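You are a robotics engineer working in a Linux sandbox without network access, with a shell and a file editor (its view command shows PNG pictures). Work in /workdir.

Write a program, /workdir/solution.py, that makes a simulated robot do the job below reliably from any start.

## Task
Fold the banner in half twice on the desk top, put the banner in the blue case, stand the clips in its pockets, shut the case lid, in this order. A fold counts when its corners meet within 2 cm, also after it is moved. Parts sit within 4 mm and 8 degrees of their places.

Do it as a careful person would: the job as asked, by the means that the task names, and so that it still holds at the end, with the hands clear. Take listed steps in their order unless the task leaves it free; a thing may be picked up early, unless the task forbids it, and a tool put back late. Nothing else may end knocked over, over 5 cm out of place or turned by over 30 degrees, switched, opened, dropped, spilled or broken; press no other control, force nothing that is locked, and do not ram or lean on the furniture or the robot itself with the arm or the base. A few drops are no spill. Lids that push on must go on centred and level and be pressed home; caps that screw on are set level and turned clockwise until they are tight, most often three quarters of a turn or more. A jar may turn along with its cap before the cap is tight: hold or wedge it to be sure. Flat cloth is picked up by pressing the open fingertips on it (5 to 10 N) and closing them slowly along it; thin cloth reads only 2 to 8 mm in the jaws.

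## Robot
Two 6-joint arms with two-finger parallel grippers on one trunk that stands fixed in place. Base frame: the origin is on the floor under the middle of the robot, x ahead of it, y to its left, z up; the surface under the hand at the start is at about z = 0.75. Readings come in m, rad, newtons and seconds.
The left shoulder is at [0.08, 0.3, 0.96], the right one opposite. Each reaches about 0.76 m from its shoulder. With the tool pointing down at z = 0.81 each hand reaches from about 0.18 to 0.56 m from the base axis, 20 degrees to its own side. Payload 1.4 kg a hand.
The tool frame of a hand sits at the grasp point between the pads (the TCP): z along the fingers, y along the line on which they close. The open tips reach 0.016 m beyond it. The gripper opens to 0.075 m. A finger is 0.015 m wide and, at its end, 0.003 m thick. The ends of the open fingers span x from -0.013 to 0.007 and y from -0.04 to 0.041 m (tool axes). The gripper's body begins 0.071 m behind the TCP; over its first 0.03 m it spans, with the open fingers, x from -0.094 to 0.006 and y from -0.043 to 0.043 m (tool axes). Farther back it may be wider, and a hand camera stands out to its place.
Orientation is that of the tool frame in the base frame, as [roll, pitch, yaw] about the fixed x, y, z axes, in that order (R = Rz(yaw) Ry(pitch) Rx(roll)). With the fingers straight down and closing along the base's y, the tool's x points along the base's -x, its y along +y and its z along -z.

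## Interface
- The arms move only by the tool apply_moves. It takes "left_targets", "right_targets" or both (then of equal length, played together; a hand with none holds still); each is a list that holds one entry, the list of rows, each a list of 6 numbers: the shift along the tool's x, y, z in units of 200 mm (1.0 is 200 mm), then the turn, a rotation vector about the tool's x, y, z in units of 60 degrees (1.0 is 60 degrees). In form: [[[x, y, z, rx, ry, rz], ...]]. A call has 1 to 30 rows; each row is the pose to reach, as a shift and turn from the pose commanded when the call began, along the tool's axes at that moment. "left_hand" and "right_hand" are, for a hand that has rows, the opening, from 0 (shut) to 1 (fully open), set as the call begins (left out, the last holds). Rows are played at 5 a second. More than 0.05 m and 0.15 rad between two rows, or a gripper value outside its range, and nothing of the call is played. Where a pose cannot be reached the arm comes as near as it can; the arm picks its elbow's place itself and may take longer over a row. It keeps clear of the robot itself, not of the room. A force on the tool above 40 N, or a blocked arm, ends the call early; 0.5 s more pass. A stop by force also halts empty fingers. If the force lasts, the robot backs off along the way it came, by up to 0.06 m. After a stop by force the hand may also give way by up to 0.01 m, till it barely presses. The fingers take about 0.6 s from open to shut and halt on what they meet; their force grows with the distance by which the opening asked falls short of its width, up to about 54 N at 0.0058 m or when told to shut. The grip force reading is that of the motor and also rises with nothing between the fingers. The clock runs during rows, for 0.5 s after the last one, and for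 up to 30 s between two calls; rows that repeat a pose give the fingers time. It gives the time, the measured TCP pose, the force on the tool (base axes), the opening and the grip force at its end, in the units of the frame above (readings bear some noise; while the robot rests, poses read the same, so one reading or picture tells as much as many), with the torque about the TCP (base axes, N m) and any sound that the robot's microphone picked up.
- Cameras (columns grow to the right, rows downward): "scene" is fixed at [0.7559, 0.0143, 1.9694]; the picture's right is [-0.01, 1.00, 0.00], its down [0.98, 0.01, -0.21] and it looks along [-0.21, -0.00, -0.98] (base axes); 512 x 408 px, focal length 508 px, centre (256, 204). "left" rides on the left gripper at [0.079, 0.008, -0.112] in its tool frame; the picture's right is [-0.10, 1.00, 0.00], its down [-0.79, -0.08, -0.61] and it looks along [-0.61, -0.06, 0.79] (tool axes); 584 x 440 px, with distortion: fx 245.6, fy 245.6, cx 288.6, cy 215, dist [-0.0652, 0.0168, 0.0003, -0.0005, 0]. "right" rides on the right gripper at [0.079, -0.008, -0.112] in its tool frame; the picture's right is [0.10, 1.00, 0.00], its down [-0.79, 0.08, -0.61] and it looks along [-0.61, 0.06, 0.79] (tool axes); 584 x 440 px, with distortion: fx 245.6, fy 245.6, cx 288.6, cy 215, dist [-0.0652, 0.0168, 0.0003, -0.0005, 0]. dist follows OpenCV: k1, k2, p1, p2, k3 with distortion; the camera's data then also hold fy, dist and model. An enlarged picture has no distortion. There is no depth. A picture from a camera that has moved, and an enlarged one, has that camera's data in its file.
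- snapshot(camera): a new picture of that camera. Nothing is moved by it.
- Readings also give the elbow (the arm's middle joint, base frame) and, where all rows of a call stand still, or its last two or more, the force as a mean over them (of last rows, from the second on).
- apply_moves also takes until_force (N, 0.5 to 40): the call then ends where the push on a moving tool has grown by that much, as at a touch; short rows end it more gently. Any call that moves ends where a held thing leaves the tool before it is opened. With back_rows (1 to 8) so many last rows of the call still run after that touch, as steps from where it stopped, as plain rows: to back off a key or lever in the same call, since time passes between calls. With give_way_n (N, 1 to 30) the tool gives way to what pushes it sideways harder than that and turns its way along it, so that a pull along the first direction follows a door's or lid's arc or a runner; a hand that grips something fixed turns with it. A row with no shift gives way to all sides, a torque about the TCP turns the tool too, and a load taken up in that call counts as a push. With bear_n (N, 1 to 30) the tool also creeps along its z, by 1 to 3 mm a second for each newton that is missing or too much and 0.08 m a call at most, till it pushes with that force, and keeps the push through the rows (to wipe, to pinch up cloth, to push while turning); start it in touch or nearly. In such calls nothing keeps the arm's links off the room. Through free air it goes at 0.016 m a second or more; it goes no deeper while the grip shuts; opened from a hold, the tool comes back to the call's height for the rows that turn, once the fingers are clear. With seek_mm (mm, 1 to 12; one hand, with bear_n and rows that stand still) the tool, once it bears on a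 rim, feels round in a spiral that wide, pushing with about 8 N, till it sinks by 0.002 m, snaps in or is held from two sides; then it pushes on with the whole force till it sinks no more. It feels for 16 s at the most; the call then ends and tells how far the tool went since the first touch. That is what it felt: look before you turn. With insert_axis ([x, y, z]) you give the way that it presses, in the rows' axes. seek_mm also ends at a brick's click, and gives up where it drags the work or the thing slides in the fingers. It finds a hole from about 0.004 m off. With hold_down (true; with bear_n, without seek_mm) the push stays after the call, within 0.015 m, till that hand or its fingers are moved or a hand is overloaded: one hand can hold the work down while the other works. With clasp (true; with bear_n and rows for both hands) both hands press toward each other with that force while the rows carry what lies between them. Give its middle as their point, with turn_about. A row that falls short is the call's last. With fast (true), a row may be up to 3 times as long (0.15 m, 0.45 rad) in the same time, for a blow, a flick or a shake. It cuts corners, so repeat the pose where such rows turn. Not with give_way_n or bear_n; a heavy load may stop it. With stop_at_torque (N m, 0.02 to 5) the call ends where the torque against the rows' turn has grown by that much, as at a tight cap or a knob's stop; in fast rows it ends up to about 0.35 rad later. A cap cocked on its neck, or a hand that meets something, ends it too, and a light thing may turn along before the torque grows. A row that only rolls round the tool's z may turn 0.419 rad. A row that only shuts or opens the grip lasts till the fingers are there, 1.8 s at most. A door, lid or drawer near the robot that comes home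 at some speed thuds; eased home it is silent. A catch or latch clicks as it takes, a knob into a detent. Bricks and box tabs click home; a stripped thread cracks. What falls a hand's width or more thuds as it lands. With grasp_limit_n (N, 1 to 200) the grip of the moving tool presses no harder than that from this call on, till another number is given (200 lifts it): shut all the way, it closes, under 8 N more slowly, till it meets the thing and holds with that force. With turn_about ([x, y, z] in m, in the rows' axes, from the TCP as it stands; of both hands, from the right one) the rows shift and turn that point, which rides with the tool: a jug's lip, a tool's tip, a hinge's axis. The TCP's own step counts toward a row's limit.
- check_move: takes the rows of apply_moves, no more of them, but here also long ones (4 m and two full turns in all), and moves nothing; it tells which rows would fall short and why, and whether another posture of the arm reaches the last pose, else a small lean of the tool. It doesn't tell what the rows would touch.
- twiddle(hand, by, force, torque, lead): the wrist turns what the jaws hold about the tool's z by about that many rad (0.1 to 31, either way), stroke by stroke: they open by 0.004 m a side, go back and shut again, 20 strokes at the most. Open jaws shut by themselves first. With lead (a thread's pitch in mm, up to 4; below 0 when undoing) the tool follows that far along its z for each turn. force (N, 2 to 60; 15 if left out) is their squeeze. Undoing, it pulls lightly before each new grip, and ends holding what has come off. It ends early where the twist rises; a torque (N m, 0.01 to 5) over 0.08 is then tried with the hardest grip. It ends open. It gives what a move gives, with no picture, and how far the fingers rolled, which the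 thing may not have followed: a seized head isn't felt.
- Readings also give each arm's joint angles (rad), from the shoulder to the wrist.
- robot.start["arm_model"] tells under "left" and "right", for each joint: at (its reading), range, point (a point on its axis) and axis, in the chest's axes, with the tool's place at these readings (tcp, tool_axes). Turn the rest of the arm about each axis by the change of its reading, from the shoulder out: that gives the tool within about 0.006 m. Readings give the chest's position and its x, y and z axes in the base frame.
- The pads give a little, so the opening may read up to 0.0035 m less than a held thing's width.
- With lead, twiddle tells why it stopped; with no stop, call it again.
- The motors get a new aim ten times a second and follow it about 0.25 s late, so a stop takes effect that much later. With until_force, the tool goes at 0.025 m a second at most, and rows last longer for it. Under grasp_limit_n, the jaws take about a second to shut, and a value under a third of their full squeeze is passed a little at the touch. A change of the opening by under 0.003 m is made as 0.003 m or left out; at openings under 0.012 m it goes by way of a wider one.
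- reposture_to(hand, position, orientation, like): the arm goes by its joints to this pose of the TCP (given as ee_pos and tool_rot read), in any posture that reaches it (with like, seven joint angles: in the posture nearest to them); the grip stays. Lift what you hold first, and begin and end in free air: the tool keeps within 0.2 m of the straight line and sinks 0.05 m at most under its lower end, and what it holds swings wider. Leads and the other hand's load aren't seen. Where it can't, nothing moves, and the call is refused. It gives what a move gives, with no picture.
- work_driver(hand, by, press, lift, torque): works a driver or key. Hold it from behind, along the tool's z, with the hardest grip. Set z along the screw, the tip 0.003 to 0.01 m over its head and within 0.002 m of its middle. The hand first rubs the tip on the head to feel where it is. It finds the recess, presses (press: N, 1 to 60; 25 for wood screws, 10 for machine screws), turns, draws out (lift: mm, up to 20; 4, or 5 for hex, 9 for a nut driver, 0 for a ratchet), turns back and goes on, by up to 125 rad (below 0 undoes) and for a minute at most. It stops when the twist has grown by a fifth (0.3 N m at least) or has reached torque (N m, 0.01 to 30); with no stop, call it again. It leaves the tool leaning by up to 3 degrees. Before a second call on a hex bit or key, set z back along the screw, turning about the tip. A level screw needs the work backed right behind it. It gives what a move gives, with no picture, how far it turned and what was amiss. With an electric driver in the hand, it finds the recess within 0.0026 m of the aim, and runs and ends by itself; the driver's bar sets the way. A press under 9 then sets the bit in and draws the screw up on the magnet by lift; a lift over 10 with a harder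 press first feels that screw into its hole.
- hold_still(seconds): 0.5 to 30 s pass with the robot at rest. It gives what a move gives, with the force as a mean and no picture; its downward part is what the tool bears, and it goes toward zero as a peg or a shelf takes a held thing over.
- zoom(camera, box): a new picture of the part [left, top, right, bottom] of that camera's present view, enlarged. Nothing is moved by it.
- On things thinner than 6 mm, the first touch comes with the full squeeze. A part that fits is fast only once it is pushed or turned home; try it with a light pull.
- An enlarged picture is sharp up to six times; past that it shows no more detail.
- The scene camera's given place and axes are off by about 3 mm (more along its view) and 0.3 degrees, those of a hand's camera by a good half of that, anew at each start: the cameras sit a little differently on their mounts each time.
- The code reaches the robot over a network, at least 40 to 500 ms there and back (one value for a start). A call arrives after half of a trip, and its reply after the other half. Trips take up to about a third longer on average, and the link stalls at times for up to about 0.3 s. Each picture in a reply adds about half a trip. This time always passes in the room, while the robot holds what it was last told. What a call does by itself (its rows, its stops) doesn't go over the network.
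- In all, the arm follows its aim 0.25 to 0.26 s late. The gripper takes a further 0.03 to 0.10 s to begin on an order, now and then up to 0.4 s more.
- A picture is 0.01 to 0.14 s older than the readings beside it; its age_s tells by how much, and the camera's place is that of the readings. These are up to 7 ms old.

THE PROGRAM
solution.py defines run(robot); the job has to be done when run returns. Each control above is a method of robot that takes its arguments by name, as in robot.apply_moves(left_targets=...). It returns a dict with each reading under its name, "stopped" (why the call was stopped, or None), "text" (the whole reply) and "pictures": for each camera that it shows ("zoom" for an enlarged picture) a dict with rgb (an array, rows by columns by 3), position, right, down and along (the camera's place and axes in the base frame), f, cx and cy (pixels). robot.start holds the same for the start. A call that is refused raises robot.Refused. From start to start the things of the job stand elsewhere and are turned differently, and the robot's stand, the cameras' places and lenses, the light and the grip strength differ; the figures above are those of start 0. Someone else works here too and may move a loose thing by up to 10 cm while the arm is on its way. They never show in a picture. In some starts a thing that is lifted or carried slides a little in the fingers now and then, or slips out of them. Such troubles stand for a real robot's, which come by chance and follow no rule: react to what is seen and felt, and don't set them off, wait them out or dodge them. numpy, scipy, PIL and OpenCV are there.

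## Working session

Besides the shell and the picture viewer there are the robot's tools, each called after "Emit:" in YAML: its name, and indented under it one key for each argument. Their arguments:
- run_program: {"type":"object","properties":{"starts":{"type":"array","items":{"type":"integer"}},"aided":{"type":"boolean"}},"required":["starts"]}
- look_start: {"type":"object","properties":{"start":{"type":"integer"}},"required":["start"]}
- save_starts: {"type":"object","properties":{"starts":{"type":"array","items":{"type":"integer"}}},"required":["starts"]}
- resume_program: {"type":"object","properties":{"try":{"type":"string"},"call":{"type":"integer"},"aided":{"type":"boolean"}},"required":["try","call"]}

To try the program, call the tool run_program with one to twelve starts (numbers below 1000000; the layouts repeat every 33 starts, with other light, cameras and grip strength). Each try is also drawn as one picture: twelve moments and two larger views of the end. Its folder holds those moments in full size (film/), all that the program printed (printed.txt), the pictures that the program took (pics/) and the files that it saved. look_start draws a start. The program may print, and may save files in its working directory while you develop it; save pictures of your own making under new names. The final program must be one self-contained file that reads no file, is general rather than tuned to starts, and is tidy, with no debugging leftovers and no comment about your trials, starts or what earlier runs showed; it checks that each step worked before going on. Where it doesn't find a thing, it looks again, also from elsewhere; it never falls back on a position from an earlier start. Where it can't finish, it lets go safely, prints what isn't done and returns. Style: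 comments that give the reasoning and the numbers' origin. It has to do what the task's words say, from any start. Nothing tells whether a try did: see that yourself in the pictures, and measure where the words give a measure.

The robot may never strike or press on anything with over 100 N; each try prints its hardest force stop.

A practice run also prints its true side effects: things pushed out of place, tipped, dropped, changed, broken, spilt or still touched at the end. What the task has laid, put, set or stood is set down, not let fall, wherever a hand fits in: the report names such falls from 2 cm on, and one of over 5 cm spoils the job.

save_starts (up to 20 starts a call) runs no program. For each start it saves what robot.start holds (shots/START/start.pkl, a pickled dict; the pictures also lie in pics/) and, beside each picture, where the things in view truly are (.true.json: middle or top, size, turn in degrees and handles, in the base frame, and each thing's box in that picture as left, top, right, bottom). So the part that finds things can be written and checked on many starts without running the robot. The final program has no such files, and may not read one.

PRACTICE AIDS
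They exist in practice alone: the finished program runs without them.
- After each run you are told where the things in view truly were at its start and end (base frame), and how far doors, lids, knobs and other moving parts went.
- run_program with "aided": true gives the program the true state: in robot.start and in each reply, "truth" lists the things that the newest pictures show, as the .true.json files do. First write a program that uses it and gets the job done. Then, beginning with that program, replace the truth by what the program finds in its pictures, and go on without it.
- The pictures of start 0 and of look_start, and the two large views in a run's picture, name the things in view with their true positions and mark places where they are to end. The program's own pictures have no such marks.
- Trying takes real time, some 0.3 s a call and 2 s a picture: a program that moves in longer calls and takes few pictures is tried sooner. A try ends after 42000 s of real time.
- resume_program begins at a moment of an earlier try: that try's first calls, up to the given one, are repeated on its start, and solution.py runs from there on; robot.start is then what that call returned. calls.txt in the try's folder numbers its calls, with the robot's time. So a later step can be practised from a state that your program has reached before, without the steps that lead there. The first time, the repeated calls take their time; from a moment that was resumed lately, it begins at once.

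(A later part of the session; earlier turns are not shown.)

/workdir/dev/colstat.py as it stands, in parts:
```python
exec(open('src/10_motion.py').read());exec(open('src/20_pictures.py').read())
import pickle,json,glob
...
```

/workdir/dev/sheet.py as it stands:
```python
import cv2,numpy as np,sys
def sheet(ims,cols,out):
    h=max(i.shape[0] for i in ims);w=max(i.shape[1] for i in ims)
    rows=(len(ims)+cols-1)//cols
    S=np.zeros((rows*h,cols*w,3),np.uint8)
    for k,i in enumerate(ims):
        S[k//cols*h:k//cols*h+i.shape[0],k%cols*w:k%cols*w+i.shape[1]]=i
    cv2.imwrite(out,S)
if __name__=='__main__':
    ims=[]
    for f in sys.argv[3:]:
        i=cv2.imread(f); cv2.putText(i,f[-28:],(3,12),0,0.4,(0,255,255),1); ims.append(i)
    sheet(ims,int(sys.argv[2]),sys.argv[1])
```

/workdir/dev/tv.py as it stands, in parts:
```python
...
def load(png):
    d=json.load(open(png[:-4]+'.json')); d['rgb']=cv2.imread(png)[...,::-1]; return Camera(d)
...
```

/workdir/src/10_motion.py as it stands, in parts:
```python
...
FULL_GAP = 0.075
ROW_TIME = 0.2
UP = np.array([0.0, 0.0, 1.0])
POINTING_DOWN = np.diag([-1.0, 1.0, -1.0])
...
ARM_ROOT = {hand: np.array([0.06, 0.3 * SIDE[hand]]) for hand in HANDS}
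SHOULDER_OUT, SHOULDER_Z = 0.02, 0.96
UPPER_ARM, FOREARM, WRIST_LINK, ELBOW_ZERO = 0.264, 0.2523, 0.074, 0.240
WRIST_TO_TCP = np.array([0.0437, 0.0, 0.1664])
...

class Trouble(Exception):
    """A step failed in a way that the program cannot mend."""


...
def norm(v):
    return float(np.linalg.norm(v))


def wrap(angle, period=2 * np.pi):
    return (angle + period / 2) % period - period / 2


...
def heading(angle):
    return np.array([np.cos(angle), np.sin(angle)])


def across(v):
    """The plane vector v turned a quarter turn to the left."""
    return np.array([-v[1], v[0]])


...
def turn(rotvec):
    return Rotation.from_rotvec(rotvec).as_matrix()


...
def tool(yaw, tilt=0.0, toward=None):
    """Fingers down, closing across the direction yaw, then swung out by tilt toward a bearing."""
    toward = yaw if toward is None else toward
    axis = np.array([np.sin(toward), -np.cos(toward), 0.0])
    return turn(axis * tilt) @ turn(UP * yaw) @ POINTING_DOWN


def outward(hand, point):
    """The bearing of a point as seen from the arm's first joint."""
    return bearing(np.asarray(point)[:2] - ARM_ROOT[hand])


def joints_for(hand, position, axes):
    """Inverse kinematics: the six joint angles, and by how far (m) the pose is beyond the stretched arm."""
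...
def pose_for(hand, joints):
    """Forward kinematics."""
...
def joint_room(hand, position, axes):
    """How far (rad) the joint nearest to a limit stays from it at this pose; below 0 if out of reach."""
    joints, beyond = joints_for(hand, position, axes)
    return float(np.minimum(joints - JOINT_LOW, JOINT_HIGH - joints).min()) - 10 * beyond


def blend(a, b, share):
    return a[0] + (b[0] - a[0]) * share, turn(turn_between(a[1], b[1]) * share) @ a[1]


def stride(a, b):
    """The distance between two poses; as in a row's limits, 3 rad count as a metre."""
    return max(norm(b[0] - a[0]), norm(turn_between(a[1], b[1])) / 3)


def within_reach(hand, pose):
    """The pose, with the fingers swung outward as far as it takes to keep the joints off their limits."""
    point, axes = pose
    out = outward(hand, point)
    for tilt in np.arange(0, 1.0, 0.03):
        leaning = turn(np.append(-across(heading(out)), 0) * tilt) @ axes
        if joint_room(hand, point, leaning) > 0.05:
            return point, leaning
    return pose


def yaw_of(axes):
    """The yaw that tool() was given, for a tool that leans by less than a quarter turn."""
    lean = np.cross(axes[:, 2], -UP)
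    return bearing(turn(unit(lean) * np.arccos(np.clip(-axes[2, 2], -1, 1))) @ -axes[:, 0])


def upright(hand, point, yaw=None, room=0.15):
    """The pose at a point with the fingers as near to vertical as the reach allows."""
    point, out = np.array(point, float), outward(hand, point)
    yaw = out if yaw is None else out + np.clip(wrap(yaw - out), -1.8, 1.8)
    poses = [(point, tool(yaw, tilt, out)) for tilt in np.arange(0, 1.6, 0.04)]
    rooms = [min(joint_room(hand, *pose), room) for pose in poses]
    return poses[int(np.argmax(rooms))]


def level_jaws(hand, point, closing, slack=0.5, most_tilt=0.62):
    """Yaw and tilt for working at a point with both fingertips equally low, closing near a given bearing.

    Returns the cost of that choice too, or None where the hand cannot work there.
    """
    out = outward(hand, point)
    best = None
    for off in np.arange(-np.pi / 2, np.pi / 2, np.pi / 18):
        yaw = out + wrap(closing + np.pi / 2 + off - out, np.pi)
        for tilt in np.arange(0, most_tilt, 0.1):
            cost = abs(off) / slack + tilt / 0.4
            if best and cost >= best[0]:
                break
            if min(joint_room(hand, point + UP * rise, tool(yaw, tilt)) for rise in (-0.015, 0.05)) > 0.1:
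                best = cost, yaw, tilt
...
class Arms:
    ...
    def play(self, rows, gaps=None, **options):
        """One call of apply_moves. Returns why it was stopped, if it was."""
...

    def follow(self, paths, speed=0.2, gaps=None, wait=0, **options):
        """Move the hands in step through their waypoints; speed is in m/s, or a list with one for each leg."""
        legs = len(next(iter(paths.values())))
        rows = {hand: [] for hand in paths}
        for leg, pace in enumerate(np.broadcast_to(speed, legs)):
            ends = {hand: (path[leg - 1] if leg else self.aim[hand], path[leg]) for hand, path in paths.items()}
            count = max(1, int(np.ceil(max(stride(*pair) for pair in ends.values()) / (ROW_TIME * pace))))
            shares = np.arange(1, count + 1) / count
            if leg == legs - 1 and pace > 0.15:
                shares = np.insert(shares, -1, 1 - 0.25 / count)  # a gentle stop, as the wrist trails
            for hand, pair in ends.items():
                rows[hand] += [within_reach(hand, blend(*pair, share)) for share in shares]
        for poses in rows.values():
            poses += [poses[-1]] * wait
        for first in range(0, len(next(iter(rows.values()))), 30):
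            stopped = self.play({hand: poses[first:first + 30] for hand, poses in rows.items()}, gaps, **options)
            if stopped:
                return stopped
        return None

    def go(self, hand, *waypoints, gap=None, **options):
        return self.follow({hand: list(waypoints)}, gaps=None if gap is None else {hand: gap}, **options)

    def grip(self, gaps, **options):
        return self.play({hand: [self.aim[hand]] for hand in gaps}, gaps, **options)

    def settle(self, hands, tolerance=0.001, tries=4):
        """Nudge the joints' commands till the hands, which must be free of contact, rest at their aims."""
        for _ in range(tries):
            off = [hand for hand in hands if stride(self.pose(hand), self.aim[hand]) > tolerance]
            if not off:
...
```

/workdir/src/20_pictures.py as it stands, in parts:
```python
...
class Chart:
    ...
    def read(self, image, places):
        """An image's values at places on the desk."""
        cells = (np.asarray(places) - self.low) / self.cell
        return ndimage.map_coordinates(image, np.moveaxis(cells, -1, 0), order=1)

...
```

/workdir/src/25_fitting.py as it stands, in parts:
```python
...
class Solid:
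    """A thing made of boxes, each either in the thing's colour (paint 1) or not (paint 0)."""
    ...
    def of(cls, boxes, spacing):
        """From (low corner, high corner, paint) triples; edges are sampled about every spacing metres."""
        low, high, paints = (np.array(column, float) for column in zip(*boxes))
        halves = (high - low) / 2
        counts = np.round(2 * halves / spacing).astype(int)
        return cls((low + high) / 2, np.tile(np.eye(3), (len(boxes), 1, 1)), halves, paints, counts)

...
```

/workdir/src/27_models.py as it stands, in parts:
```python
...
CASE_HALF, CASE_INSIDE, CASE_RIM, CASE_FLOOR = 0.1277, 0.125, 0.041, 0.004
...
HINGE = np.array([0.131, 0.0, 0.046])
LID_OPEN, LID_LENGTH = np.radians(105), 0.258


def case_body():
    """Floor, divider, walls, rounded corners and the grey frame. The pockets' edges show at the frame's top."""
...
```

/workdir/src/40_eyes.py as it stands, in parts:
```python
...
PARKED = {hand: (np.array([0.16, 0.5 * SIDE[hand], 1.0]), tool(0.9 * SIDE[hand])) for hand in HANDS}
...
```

View /workdir/v/a.png

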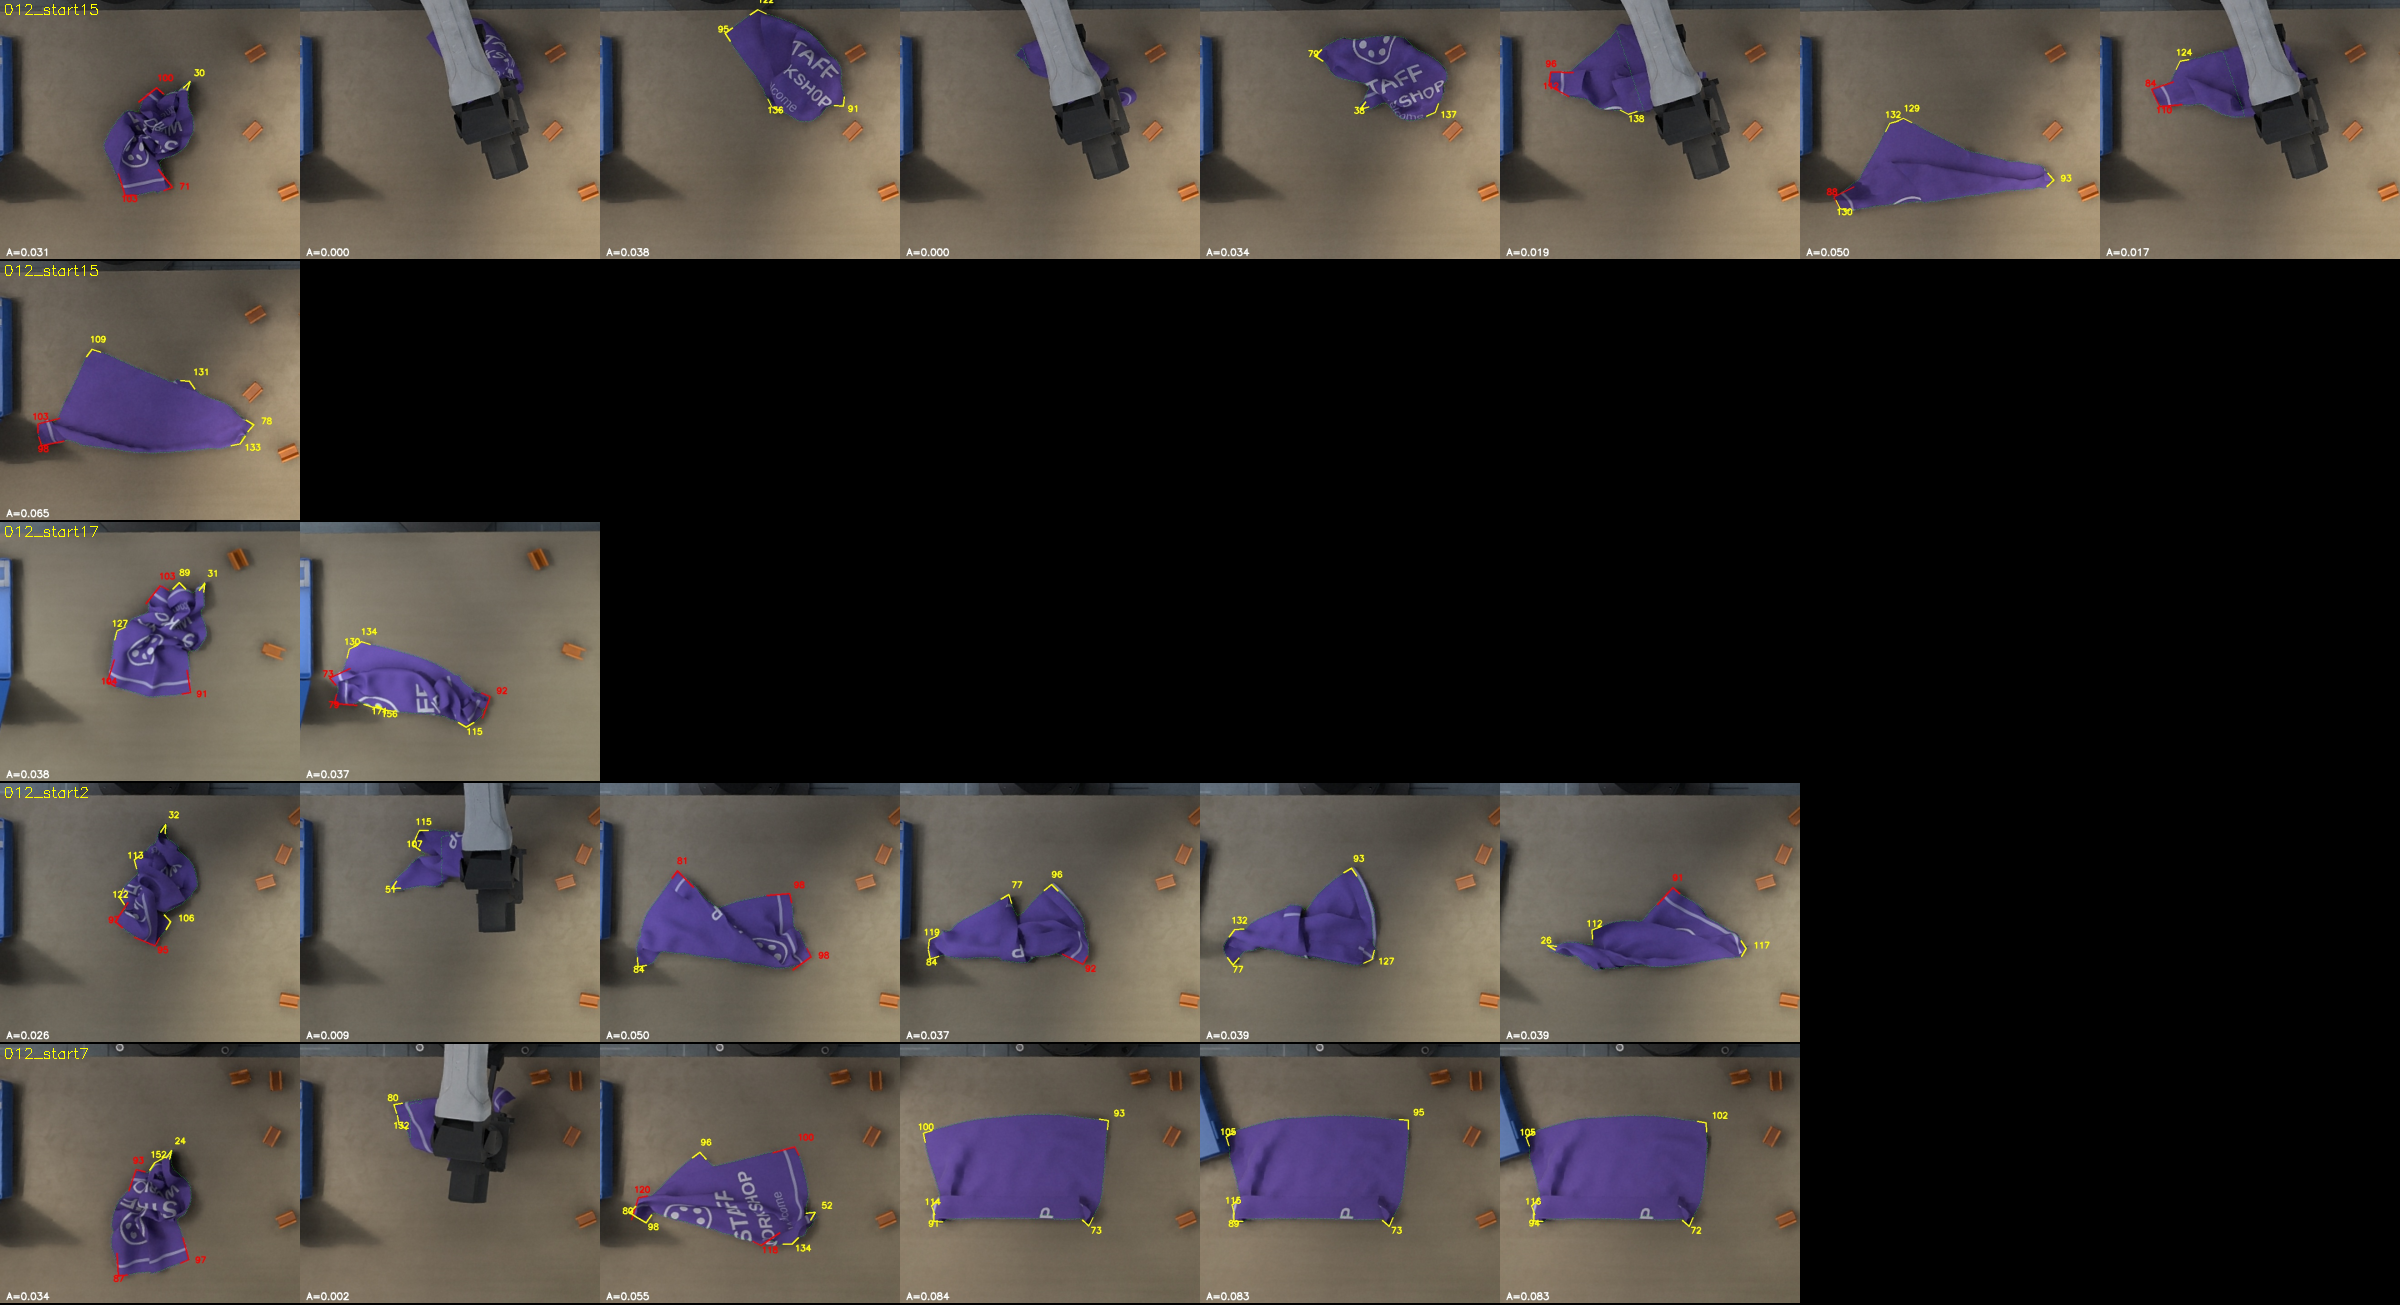

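```bash
cd /workdir; python3 dev/sheet.py v/a.png 3 runs/012_start7/film/0[5-9]*.png runs/012_start7/film/10*.png; python3 -c "
import cv2;print(cv2.imread('v/a.png').shape)"
```

```text
(800, 1920, 3)
```

View /workdir/v/a.png

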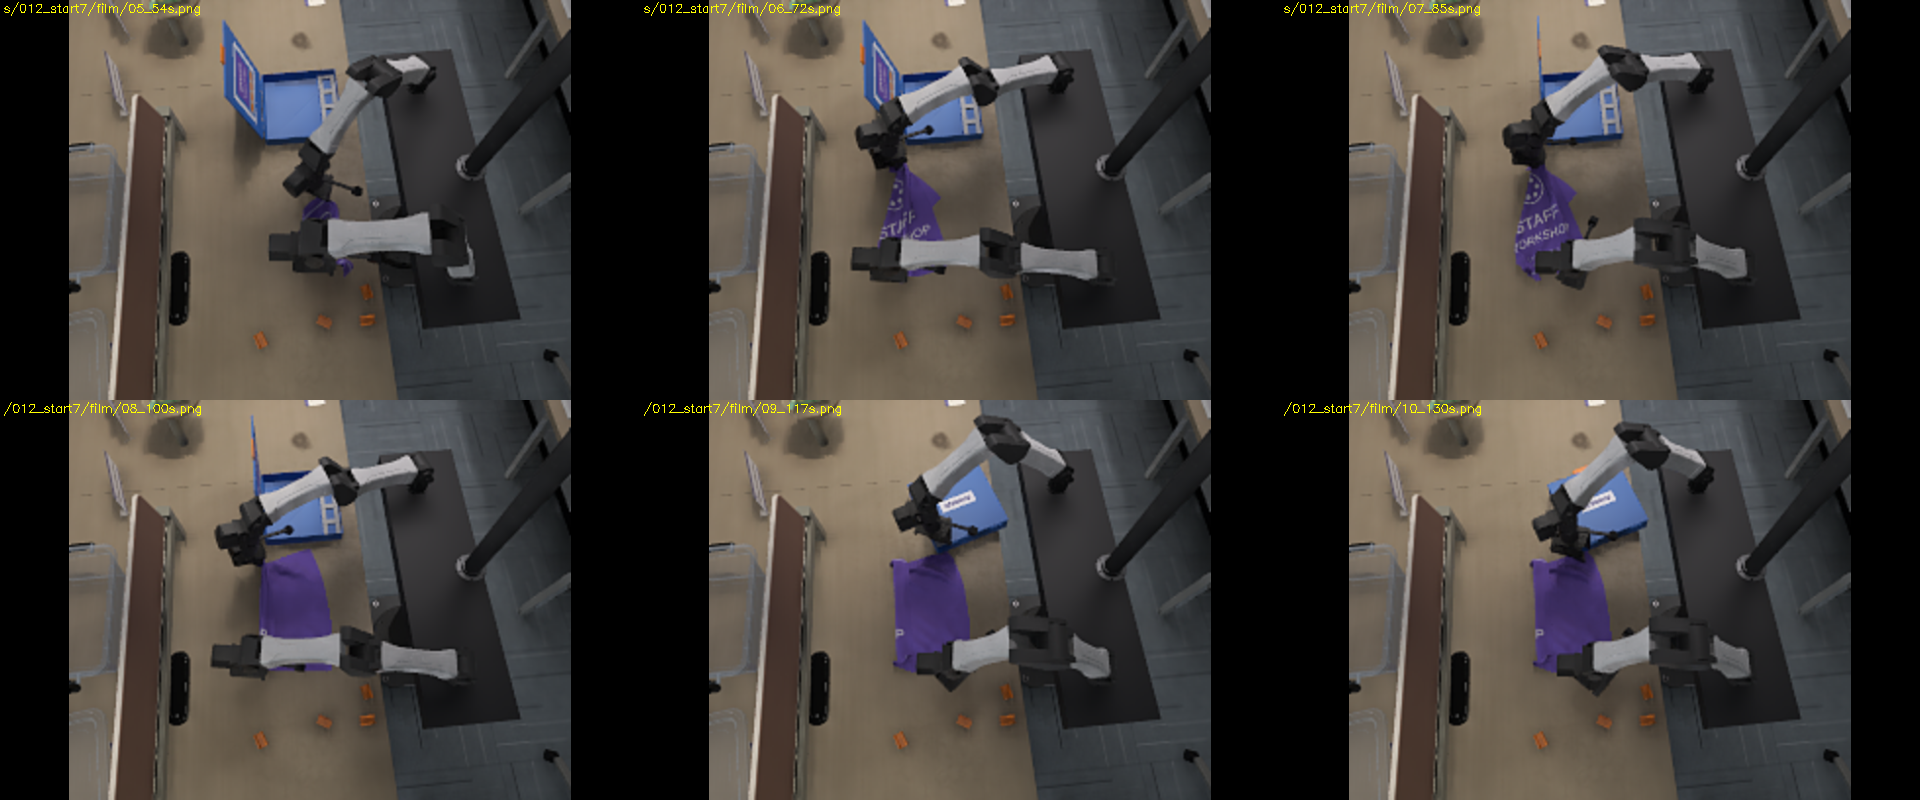

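```bash
cd /workdir; which gcc cc g++ clang; python3 - <<'P'
import json,glob,numpy as np
t=json.load(open('shots/0/pics/000_scene.true.json'))
print(json.dumps(t)[:2500])
for s in range(33):
    t=json.load(open(f'shots/{s}/pics/000_scene.true.json'))
    t=t if isinstance(t,list) else t.get('things',t)
    c=[x for x in t if x['name']=='blue case' or x['name']=='case']
    if s==0: print([x['name'] for x in t])
P
```

```text
{"time_s": 0.0, "things": [{"name": "banner", "centre": [0.558, 0.104, 0.769], "corners": [[0.41, 0.13, 0.774], [0.481, 0.052, 0.767], [0.683, 0.076, 0.752], [0.678, 0.186, 0.753]], "top_z": 0.812, "own_corners": [[0.41, 0.13, 0.774], [0.492, 0.093, 0.751], [0.665, 0.091, 0.751], [0.648, 0.201, 0.751]], "lies_open": 0.28, "box": [257, 173, 333, 291]}, {"name": "desk top", "top": [0.535, 0.01, 0.75], "size": [0.94, 0.55], "yaw": -90.0}, {"name": "banner case", "top": [0.466, -0.315, 0.754], "size": [0.248, 0.187], "yaw": -90.0}, {"name": "orange banner clip", "centre": [0.506, 0.49, 0.765], "size": [0.04, 0.025, 0.03], "yaw": -175.0, "tilt": 0, "foot_top_z": [0.75, 0.78], "box": [444, 202, 461, 222]}, {"name": "orange banner clip", "centre": [0.563, 0.251, 0.765], "size": [0.04, 0.025, 0.03], "yaw": 34.0, "tilt": 0, "foot_top_z": [0.75, 0.78], "box": [345, 225, 365, 246]}, {"name": "orange banner clip", "centre": [0.606, 0.327, 0.765], "size": [0.04, 0.025, 0.03], "yaw": -106.0, "tilt": 0, "foot_top_z": [0.75, 0.78], "box": [377, 245, 398, 261]}, {"name": "orange banner clip", "centre": [0.433, 0.323, 0.765], "size": [0.04, 0.025, 0.03], "yaw": -97.0, "tilt": 0, "foot_top_z": [0.75, 0.78], "box": [373, 187, 391, 190]}, {"name": "case lid", "centre": [0.601, -0.315, 0.924], "handles": [[0.636, -0.315, 1.056]], "moves": "turns", "axis": [0.0, 1.0, 0.0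], "pivot": [0.566, -0.315, 0.796], "now": 105.0, "shut_open": [0.0, 105.0], "box": [4, 231, 168, 250]}, {"name": "blue case", "centre": [0.435, -0.315, 0.772], "size": [0.256, 0.256, 0.044], "yaw": -90.0, "tilt": 0, "foot_top_z": [0.75, 0.794], "box": [60, 128, 176, 235]}]}
['banner', 'desk top', 'banner case', 'orange banner clip', 'orange banner clip', 'orange banner clip', 'orange banner clip', 'case lid', 'blue case']which: no gcc in (/usr/local/sbin:/usr/local/bin:/usr/sbin:/usr/bin:/sbin:/bin)
which: no cc in (/usr/local/sbin:/usr/local/bin:/usr/sbin:/usr/bin:/sbin:/bin)
which: no g++ in (/usr/local/sbin:/usr/local/bin:/usr/sbin:/usr/bin:/sbin:/bin)
which: no clang in (/usr/local/sbin:/usr/local/bin:/usr/sbin:/usr/bin:/sbin:/bin)
```

View /workdir/runs/012_start7/film.png

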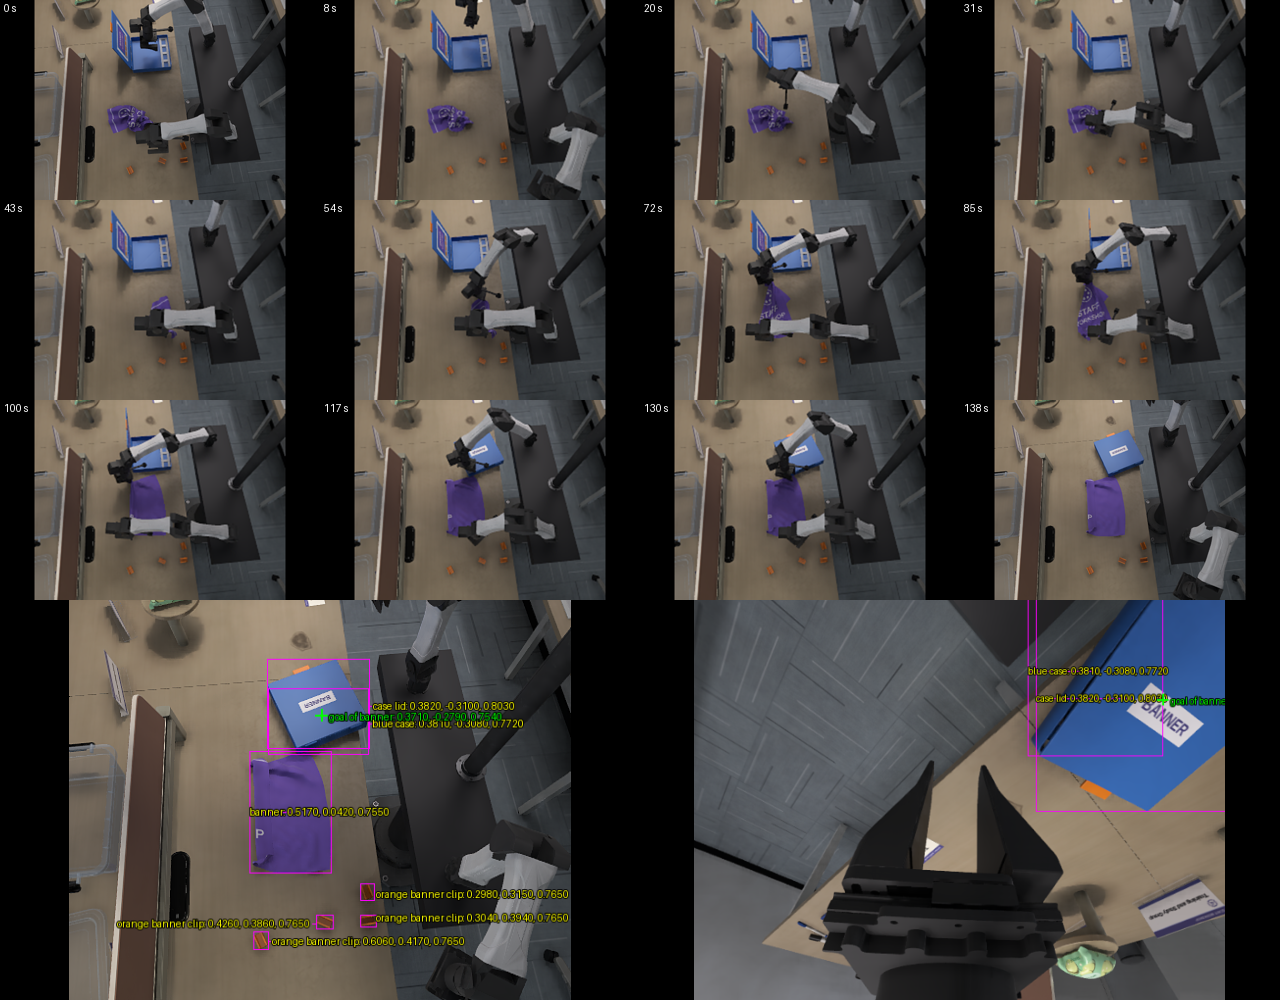

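```bash
cd /workdir; cat dev/t2.py dev/tv.py; python3 - <<'P'
import json,glob,numpy as np
for s in range(33):
    t=json.load(open(f'shots/{s}/pics/000_scene.true.json'))['things']
    c=[x for x in t if x['name']=='blue case']
    l=[x for x in t if x['name']=='case lid']
    cx,cy=(c[0]['centre'][:2] if c else (l[0]['pivot'][0]-.131,l[0]['pivot'][1]))
    b=[x for x in t if x['name']=='banner']
    cl=[x['centre'] for x in t if 'clip' in x['name']]
    print(s,round(cx,3),round(cy,3),'ban',[(round(p[0]-cx+.175,2),round(p[1]-cy,2)) for p in b[0]['own_corners']] if b else None,'clips',[(round(p[0]-cx+.175,2),round(p[1]-cy,2)) for p in cl])
P
```

```text
exec(open('dev/tv.py').read())
def log(*a): print(*a[2:],end=" ")
import time
class FakeRobot:
    def __init__(s,n): s.start=pickle.load(open(f'shots/{n}/start.pkl','rb'))
    def snapshot(s,camera): return s.start
    def zoom(s,camera,box):
        p=dict(s.start['pictures']['scene']); k=min(512/(box[2]-box[0]),408/(box[3]-box[1]))
        p['rgb']=cv2.resize(p['rgb'][box[1]:box[3],box[0]:box[2]],None,fx=k,fy=k,interpolation=cv2.INTER_CUBIC); p['f']*=k; p['cx']=(p['cx']-box[0])*k; p['cy']=(p['cy']-box[1])*k
        return dict(pictures=dict(zoom=p))
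def tint_mask(c):
    im=c.rgb[...,::-1].copy(); e=cv2.morphologyEx(c.hidden.astype(np.uint8),cv2.MORPH_GRADIENT,disc(1))>0; im[e]=(0,0,255); return im
if __name__=='__main__':
  fs=[]
  for n in range(33):
    r=FakeRobot(n); a=Arms(r); e=Eyes(r,a); t=time.time(); ok=e.find_case()
    T=[t for t in json.load(open(f'shots/{n}/pics/000_scene.true.json'))['things'] if t['name']=='blue case']
    print(n,ok,ok and T and ((e.case.place-T[0]['centre'][:2])*1000).round(1),ok and round(np.degrees(e.case.yaw),1),round(time.time()-t,1),)
    if n in(0,5,13):
        for k,c in enumerate((e.scene(),e.from_hand('left'),e.from_hand('right'))): f=f'v/d/m{n}_{k}.png'; cv2.imwrite(f,tint_mask(c)); fs.append(f)
  os.system('python3 dev/sheet.py v/a.png 3 '+' '.join(fs))
import glob,json,pickle,sys,os
sys.path.insert(0,'/workdir/dev')
from sheet import sheet
for f in sorted(glob.glob('/workdir/src/*.py')): exec(open(f).read())
np.set_printoptions(precision=3,suppress=True,linewidth=200)
def load(png):
    d=json.load(open(png[:-4]+'.json')); d['rgb']=cv2.imread(png)[...,::-1]; return Camera(d)
def draw_view(c,v,label=''):
    im=np.ascontiguousarray(c.sample(c.rgb,v.chart.points)[...,::-1])
    px=lambda p:tuple(int(round(x)) for x in ((p-v.chart.low)/v.chart.cell)[::-1])
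    if v.found:
        for p in v.line[::2]: cv2.circle(im,px(p),0,(0,255,0),-1)
        for t in v.tips:
            col=(0,0,255) if t.stripe>0.6 else (0,255,255)
            for e in t.edges: cv2.line(im,px(t.place),px(t.place+e*(0.05 if e is t.long_edge and t.stripe>.6 else 0.02)),col,1)
            cv2.putText(im,f'{np.degrees(t.angle):.0f}/{t.stripe:.1f}',px(t.place-0.012*t.inward),0,0.4,col,1)
    cv2.putText(im,label+f' A={v.area:.3f}',(3,12),0,0.45,(255,255,255),1)
    return im
0 0.435 -0.315 ban [(0.15, 0.45), (0.23, 0.41), (0.41, 0.41), (0.39, 0.52)] clips [(0.25, 0.8), (0.3, 0.57), (0.35, 0.64), (0.17, 0.64)]
1 0.435 -0.315 ban [(0.11, 0.41), (0.18, 0.35), (0.32, 0.39), (0.34, 0.46)] clips [(0.05, 0.64), (0.23, 0.59), (0.25, 0.77), (0.11, 0.76)]
2 0.385 -0.265 ban [(0.05, 0.47), (0.14, 0.44), (0.27, 0.48), (0.15, 0.43)] clips [(0.12, 0.72), (0.04, 0.76), (0.18, 0.68), (0.44, 0.74)]
3 0.435 -0.315 ban [(0.09, 0.43), (0.17, 0.4), (0.33, 0.4), (0.2, 0.44)] clips [(0.1, 0.65), (0.2, 0.6), (0.06, 0.76), (0.27, 0.66)]
4 0.485 -0.465 ban [(0.07, 0.5), (0.15, 0.46), (0.33, 0.45), (0.31, 0.57)] clips [(0.23, 0.57), (0.1, 0.6), (0.06, 0.74), (0.14, 0.68)]
5 0.485 -0.465 ban [(0.12, 0.44), (0.19, 0.41), (0.36, 0.41), (0.38, 0.54)] clips [(0.23, 0.64), (0.05, 0.54), (0.42, 0.58), (0.1, 0.79)]
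6 0.435 -0.265 ban [(0.2, 0.48), (0.26, 0.41), (0.42, 0.38), (0.43, 0.43)] clips [(0.19, 0.59), (0.07, 0.73), (0.46, 0.62), (0.32, 0.53)]
7 0.435 -0.315 ban [(0.2, 0.49), (0.26, 0.43), (0.44, 0.44), (0.44, 0.52)] clips [(0.04, 0.71), (0.35, 0.73), (0.04, 0.63), (0.17, 0.7)]
8 0.435 -0.315 ban [(0.08, 0.53), (0.13, 0.46), (0.27, 0.35), (0.15, 0.47)] clips [(0.06, 0.5), (0.33, 0.62), (0.32, 0.55), (0.13, 0.6)]
9 0.435 -0.315 ban [(0.2, 0.42), (0.27, 0.39), (0.38, 0.4), (0.31, 0.43)] clips [(0.4, 0.52), (0.09, 0.8), (0.02, 0.6), (0.15, 0.68)]
10 0.485 -0.265 ban [(0.14, 0.53), (0.21, 0.47), (0.38, 0.42), (0.28, 0.52)] clips [(0.25, 0.73), (0.24, 0.56), (0.23, 0.66), (0.12, 0.69)]
11 0.385 -0.265 ban [(0.16, 0.46), (0.25, 0.41), (0.37, 0.45), (0.33, 0.4)] clips [(0.04, 0.61), (0.27, 0.55), (0.36, 0.62), (0.01, 0.73)]
12 0.385 -0.265 ban [(0.21, 0.55), (0.22, 0.45), (0.32, 0.35), (0.39, 0.43)] clips [(0.47, 0.62), (0.21, 0.62), (0.33, 0.71), (0.05, 0.57)]
13 0.435 -0.115 ban [(0.2, 0.47), (0.25, 0.41), (0.38, 0.39), (0.29, 0.39)] clips [(0.15, 0.79), (0.21, 0.64), (0.04, 0.76), (0.16, 0.71)]
14 0.435 -0.315 ban [(0.17, 0.53), (0.23, 0.43), (0.36, 0.43), (0.34, 0.44)] clips [(0.27, 0.68), (0.24, 0.62), (0.5, 0.61), (0.06, 0.7)]
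15 0.435 -0.165 ban [(0.15, 0.53), (0.2, 0.45), (0.35, 0.42), (0.37, 0.47)] clips [(0.26, 0.66), (0.09, 0.66), (0.39, 0.73), (0.09, 0.78)]
16 0.435 -0.515 ban [(0.17, 0.48), (0.22, 0.4), (0.36, 0.35), (0.37, 0.36)] clips [(0.11, 0.73), (0.03, 0.75), (0.02, 0.61), (0.18, 0.63)]
17 0.435 -0.515 ban [(0.1, 0.56), (0.14, 0.47), (0.29, 0.42), (0.34, 0.52)] clips [(0.05, 0.62), (0.09, 0.8), (0.28, 0.8), (0.25, 0.7)]
18 0.435 -0.315 ban [(0.17, 0.5), (0.23, 0.42), (0.38, 0.38), (0.43, 0.42)] clips [(0.13, 0.64), (0.22, 0.67), (0.11, 0.53), (0.08, 0.79)]
19 0.435 -0.315 ban [(0.15, 0.47), (0.19, 0.41), (0.35, 0.34), (0.31, 0.46)] clips [(0.16, 0.66), (0.38, 0.58), (0.1, 0.74), (0.29, 0.71)]
20 0.435 -0.215 ban [(0.09, 0.49), (0.13, 0.42), (0.29, 0.38), (0.19, 0.43)] clips [(0.04, 0.54), (0.26, 0.68), (0.27, 0.74), (0.09, 0.8)]
21 0.435 -0.315 ban [(0.13, 0.5), (0.17, 0.42), (0.33, 0.35), (0.35, 0.45)] clips [(0.26, 0.69), (0.27, 0.56), (0.12, 0.64), (0.12, 0.73)]
22 0.485 -0.215 ban [(0.14, 0.47), (0.22, 0.44), (0.37, 0.45), (0.22, 0.47)] clips [(0.24, 0.58), (0.2, 0.65), (0.08, 0.64), (0.37, 0.6)]
23 0.385 -0.265 ban [(0.15, 0.45), (0.19, 0.37), (0.33, 0.35), (0.37, 0.38)] clips [(0.07, 0.62), (0.36, 0.6), (0.07, 0.75), (0.5, 0.62)]
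24 0.385 -0.165 ban [(0.14, 0.48), (0.18, 0.4), (0.29, 0.3), (0.29, 0.36)] clips [(0.38, 0.68), (0.02, 0.56), (0.21, 0.58), (0.14, 0.67)]
25 0.385 -0.265 ban [(0.13, 0.52), (0.2, 0.45), (0.36, 0.41), (0.26, 0.45)] clips [(0.1, 0.73), (0.16, 0.54), (0.29, 0.59), (0.31, 0.72)]
26 0.435 -0.215 ban [(0.18, 0.55), (0.24, 0.49), (0.38, 0.41), (0.33, 0.51)] clips [(0.02, 0.69), (0.06, 0.78), (0.24, 0.6), (0.21, 0.68)]
27 0.435 -0.215 ban [(0.18, 0.59), (0.23, 0.5), (0.4, 0.5), (0.29, 0.48)] clips [(0.23, 0.69), (0.23, 0.6), (0.23, 0.78), (0.31, 0.8)]
28 0.385 -0.265 ban [(0.14, 0.44), (0.21, 0.37), (0.35, 0.36), (0.22, 0.39)] clips [(0.34, 0.51), (0.29, 0.69), (0.44, 0.77), (0.08, 0.77)]
29 0.485 -0.465 ban [(0.09, 0.43), (0.17, 0.4), (0.33, 0.36), (0.18, 0.43)] clips [(0.01, 0.66), (0.06, 0.73), (0.27, 0.77), (0.24, 0.58)]
30 0.435 -0.315 ban [(0.14, 0.52), (0.19, 0.46), (0.32, 0.39), (0.3, 0.42)] clips [(0.28, 0.65), (0.3, 0.76), (0.35, 0.68), (0.04, 0.54)]
31 0.435 -0.315 ban [(0.16, 0.48), (0.22, 0.4), (0.35, 0.37), (0.39, 0.4)] clips [(0.05, 0.51), (0.29, 0.64), (0.29, 0.71), (0.1, 0.72)]
32 0.385 -0.265 ban [(0.18, 0.5), (0.22, 0.41), (0.37, 0.41), (0.35, 0.43)] clips [(0.23, 0.71), (0.15, 0.51), (0.22, 0.63), (0.39, 0.68)]
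```

```bash
cd /workdir
python3 - <<'P'
import re
s=open('src/10_motion.py').read()
old=s[s.index("    def follow(self, paths"):s.index("    def go(self, hand")]
new='''    def follow(self, paths, speed=0.2, gaps=None, wait=0, **options):
        """Move the hands in step through their waypoints; speed is in m/s, or a list with one for each leg."""
        legs = len(next(iter(paths.values())))
        rows = {hand: [] for hand in paths}
        for leg, pace in enumerate(np.broadcast_to(speed, legs)):
            ends = {hand: (path[leg - 1] if leg else self.aim[hand], path[leg]) for hand, path in paths.items()}
            count = max(1, int(np.ceil(max(stride(*pair) for pair in ends.values()) / (ROW_TIME * pace))))
            shares = np.arange(1, count + 1) / count
            if leg == legs - 1 and pace > 0.15:
                shares = np.insert(shares, -1, 1 - 0.25 / count)  # a gentle stop, as the wrist trails
            for hand, pair in ends.items():
                rows[hand] += [within_reach(hand, blend(*pair, share)) for share in shares]
        return self.play_all(rows, gaps, wait, **options)

    def play_all(self, rows, gaps=None, wait=0, **options):
        """Any number of rows; a hand that has fewer waits for the other."""
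        count = max(map(len, rows.values())) + wait
        steps = {hand: [self.aim[hand]] for hand in rows}
        for index in range(count):
            ends = {hand: (steps[hand][-1], poses[min(index, len(poses) - 1)]) for hand, poses in rows.items()}
            parts = 1 + int(max(stride(*pair) for pair in ends.values()) / LONGEST_ROW)
            for hand, pair in ends.items():
                steps[hand] += [blend(*pair, part / parts) for part in range(1, parts + 1)]
        for first in range(1, len(next(iter(steps.values()))), 30):
            stopped = self.play({hand: poses[first:first + 30] for hand, poses in steps.items()}, gaps, **options)
            if stopped:
                return stopped
        return None

'''
s=s.replace(old,new)
s=s.replace("ROW_TIME = 0.2\n","ROW_TIME, LONGEST_ROW = 0.2, 0.11\n")
old=s[s.index("def within_reach"):s.index("def yaw_of")]
new='''def within_reach(hand, pose):
    """The pose, with the fingers swung outward as far as it takes to keep the joints off their limits."""
    point, axes = pose
    pivot = np.append(-across(heading(outward(hand, point))), 0)
    best, most = pose, -np.inf
    for tilt in np.arange(0, 1.2, 0.03):
        leaning = turn(pivot * tilt) @ axes
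        room = joint_room(hand, point, leaning)
        if room > 0.05:
            return point, leaning
        if room > most + 0.01:
            best, most = (point, leaning), room
    return best


def swung(hand, a, b, share):
    """A pose between a and b on an arc round the arm's root, on which no joint turns the long way round."""
    polar = [np.array([outward(hand, p), norm(p[:2] - ARM_ROOT[hand]), p[2]]) for p, _ in (a, b)]
    swing, radius, z = polar[0] + share * (polar[1] - polar[0])
    joints = [joints_for(hand, *pose)[0] for pose in (a, b)]
    axes = pose_for(hand, joints[0] + share * (joints[1] - joints[0]))[1]
    return np.append(ARM_ROOT[hand] + radius * heading(swing), z), axes


def arm_spheres(hand, pose):
    """Middles and radii of spheres that hold the arm from the elbow on."""
    point, axes = pose
    swing, shoulder, elbow, wrist = joints_for(hand, point, axes)[0][:4]

    def along(slope):
        return np.append(np.sin(slope) * heading(swing), np.cos(slope))

    joint = np.append(ARM_ROOT[hand] + SHOULDER_OUT * heading(swing), SHOULDER_Z) + UPPER_ARM * along(shoulder)
    forearm = joint + np.outer(np.linspace(0, FOREARM, 5), along(shoulder + elbow - ELBOW_ZERO))
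    motor = point - axes @ WRIST_TO_TCP + 0.055 * along(shoulder + elbow + wrist - np.pi / 2)
    middles = np.vstack([forearm, motor, point + HAND_SPHERES[:, :3] @ axes.T])
    return middles, np.concatenate([[0.05] * 5, [0.042], HAND_SPHERES[:, 3]])


'''
s=s.replace(old,new)
s=s.replace('''

class Trouble''','''# Spheres (x, y, z, radius in the tool's axes) round wrist, gripper, fingers and camera, sized from pictures.
HAND_SPHERES = np.array([[-0.044, 0, -0.166, 0.045], [-0.044, 0, -0.115, 0.052], [-0.04, 0.035, -0.07, 0.035],
                         [-0.04, -0.035, -0.07, 0.035], [-0.02, 0.035, -0.03, 0.022], [-0.02, -0.035, -0.03, 0.022],
                         [-0.003, 0.025, 0.004, 0.012], [-0.003, -0.025, 0.004, 0.012], [0.035, 0, -0.125, 0.022],
                         [0.079, 0, -0.112, 0.025]])


class Trouble''',1)
open('src/10_motion.py','w').write(s)

s=open('src/27_models.py').read()
s=s.replace("LID_OPEN, LID_LENGTH = np.radians(105), 0.258\n","LID_OPEN, LID_LENGTH = np.radians(105), 0.258\nTAB_END, TAB_HALF = 0.28, 0.025\nCLIP_HALF, CLIP_HEIGHT, CLIP_WALL = (0.02, 0.0125), 0.03, 0.004\n")
s+='''
    def on_lid(self, radius, y=0.0, above=0.0):
        """The point of the lid this far from the hinge."""
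        return self.point(HINGE + turn([0, self.lid, 0]) @ [-radius, y, above])

    def clearance(self, hand, pose, walls=True):
        """How far the arm stays from the lid, and from the case's body."""
        middles, radii = arm_spheres(hand, pose)
        local = self.local(middles)
        from_hinge = (local - HINGE) @ turn([0, self.lid, 0])
        beyond = [np.abs(from_hinge + [TAB_END / 2, 0, 0]) - [TAB_END / 2, CASE_HALF, 0.004]]
        if walls:
            beyond.append(np.abs(local) - [CASE_HALF, CASE_HALF, CASE_RIM])
        return float((np.linalg.norm(np.maximum(beyond, 0), axis=-1) - radii).min())


# A clip is a channel that is open upward and at its ends; its frame lies under its middle, x along it.
CLIP = Solid.of([([-CLIP_HALF[0], near, 0], [CLIP_HALF[0], far, top], 1) for near, far, top in (
    (-CLIP_HALF[1], CLIP_WALL - CLIP_HALF[1], CLIP_HEIGHT), (CLIP_HALF[1] - CLIP_WALL, CLIP_HALF[1], CLIP_HEIGHT),
    (CLIP_WALL - CLIP_HALF[1], CLIP_HALF[1] - CLIP_WALL, CLIP_WALL))], 0.003)
'''
open('src/27_models.py','w').write(s)
P
cat > /tmp/r.py <<'P'
exec(open('dev/tv.py').read())
# reach for far clips
for s in range(33):
    t=json.load(open(f'shots/{s}/pics/000_scene.true.json'))['things']
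    for x in t:
        if 'clip' in x['name']:
            p=np.array(x['centre']); p[2]=0.772; r=norm(p[:2]-ARM_ROOT['left'])
            if r>0.6:
                o=outward('left',p)
                tl=[t for t in np.arange(0,1.3,0.02) if joint_room('left',p,tool(o,t))>0.03]
                print(s,p,round(r,3),'tilt',tl[:1],'rel yaw',round(np.degrees(wrap(np.radians(x['yaw'])-o,np.pi))))
P
python3 /tmp/r.py
```

```text
2 [0.65  0.471 0.772] 0.614 tilt [np.float64(0.52)] rel yaw 64
5 [0.729 0.115 0.772] 0.694 tilt [np.float64(0.9)] rel yaw -25
6 [0.721 0.351 0.772] 0.663 tilt [np.float64(0.74)] rel yaw 62
9 [0.661 0.209 0.772] 0.608 tilt [np.float64(0.5)] rel yaw -2
12 [0.68  0.359 0.772] 0.623 tilt [np.float64(0.56)] rel yaw 87
14 [0.756 0.298 0.772] 0.696 tilt [np.float64(0.9)] rel yaw -43
15 [0.652 0.567 0.772] 0.649 tilt [np.float64(0.68)] rel yaw 88
22 [0.683 0.386 0.772] 0.629 tilt [np.float64(0.58)] rel yaw -33
23 [0.707 0.352 0.772] 0.649 tilt [np.float64(0.68)] rel yaw 36
28 [0.649 0.501 0.772] 0.622 tilt [np.float64(0.56)] rel yaw -80
```

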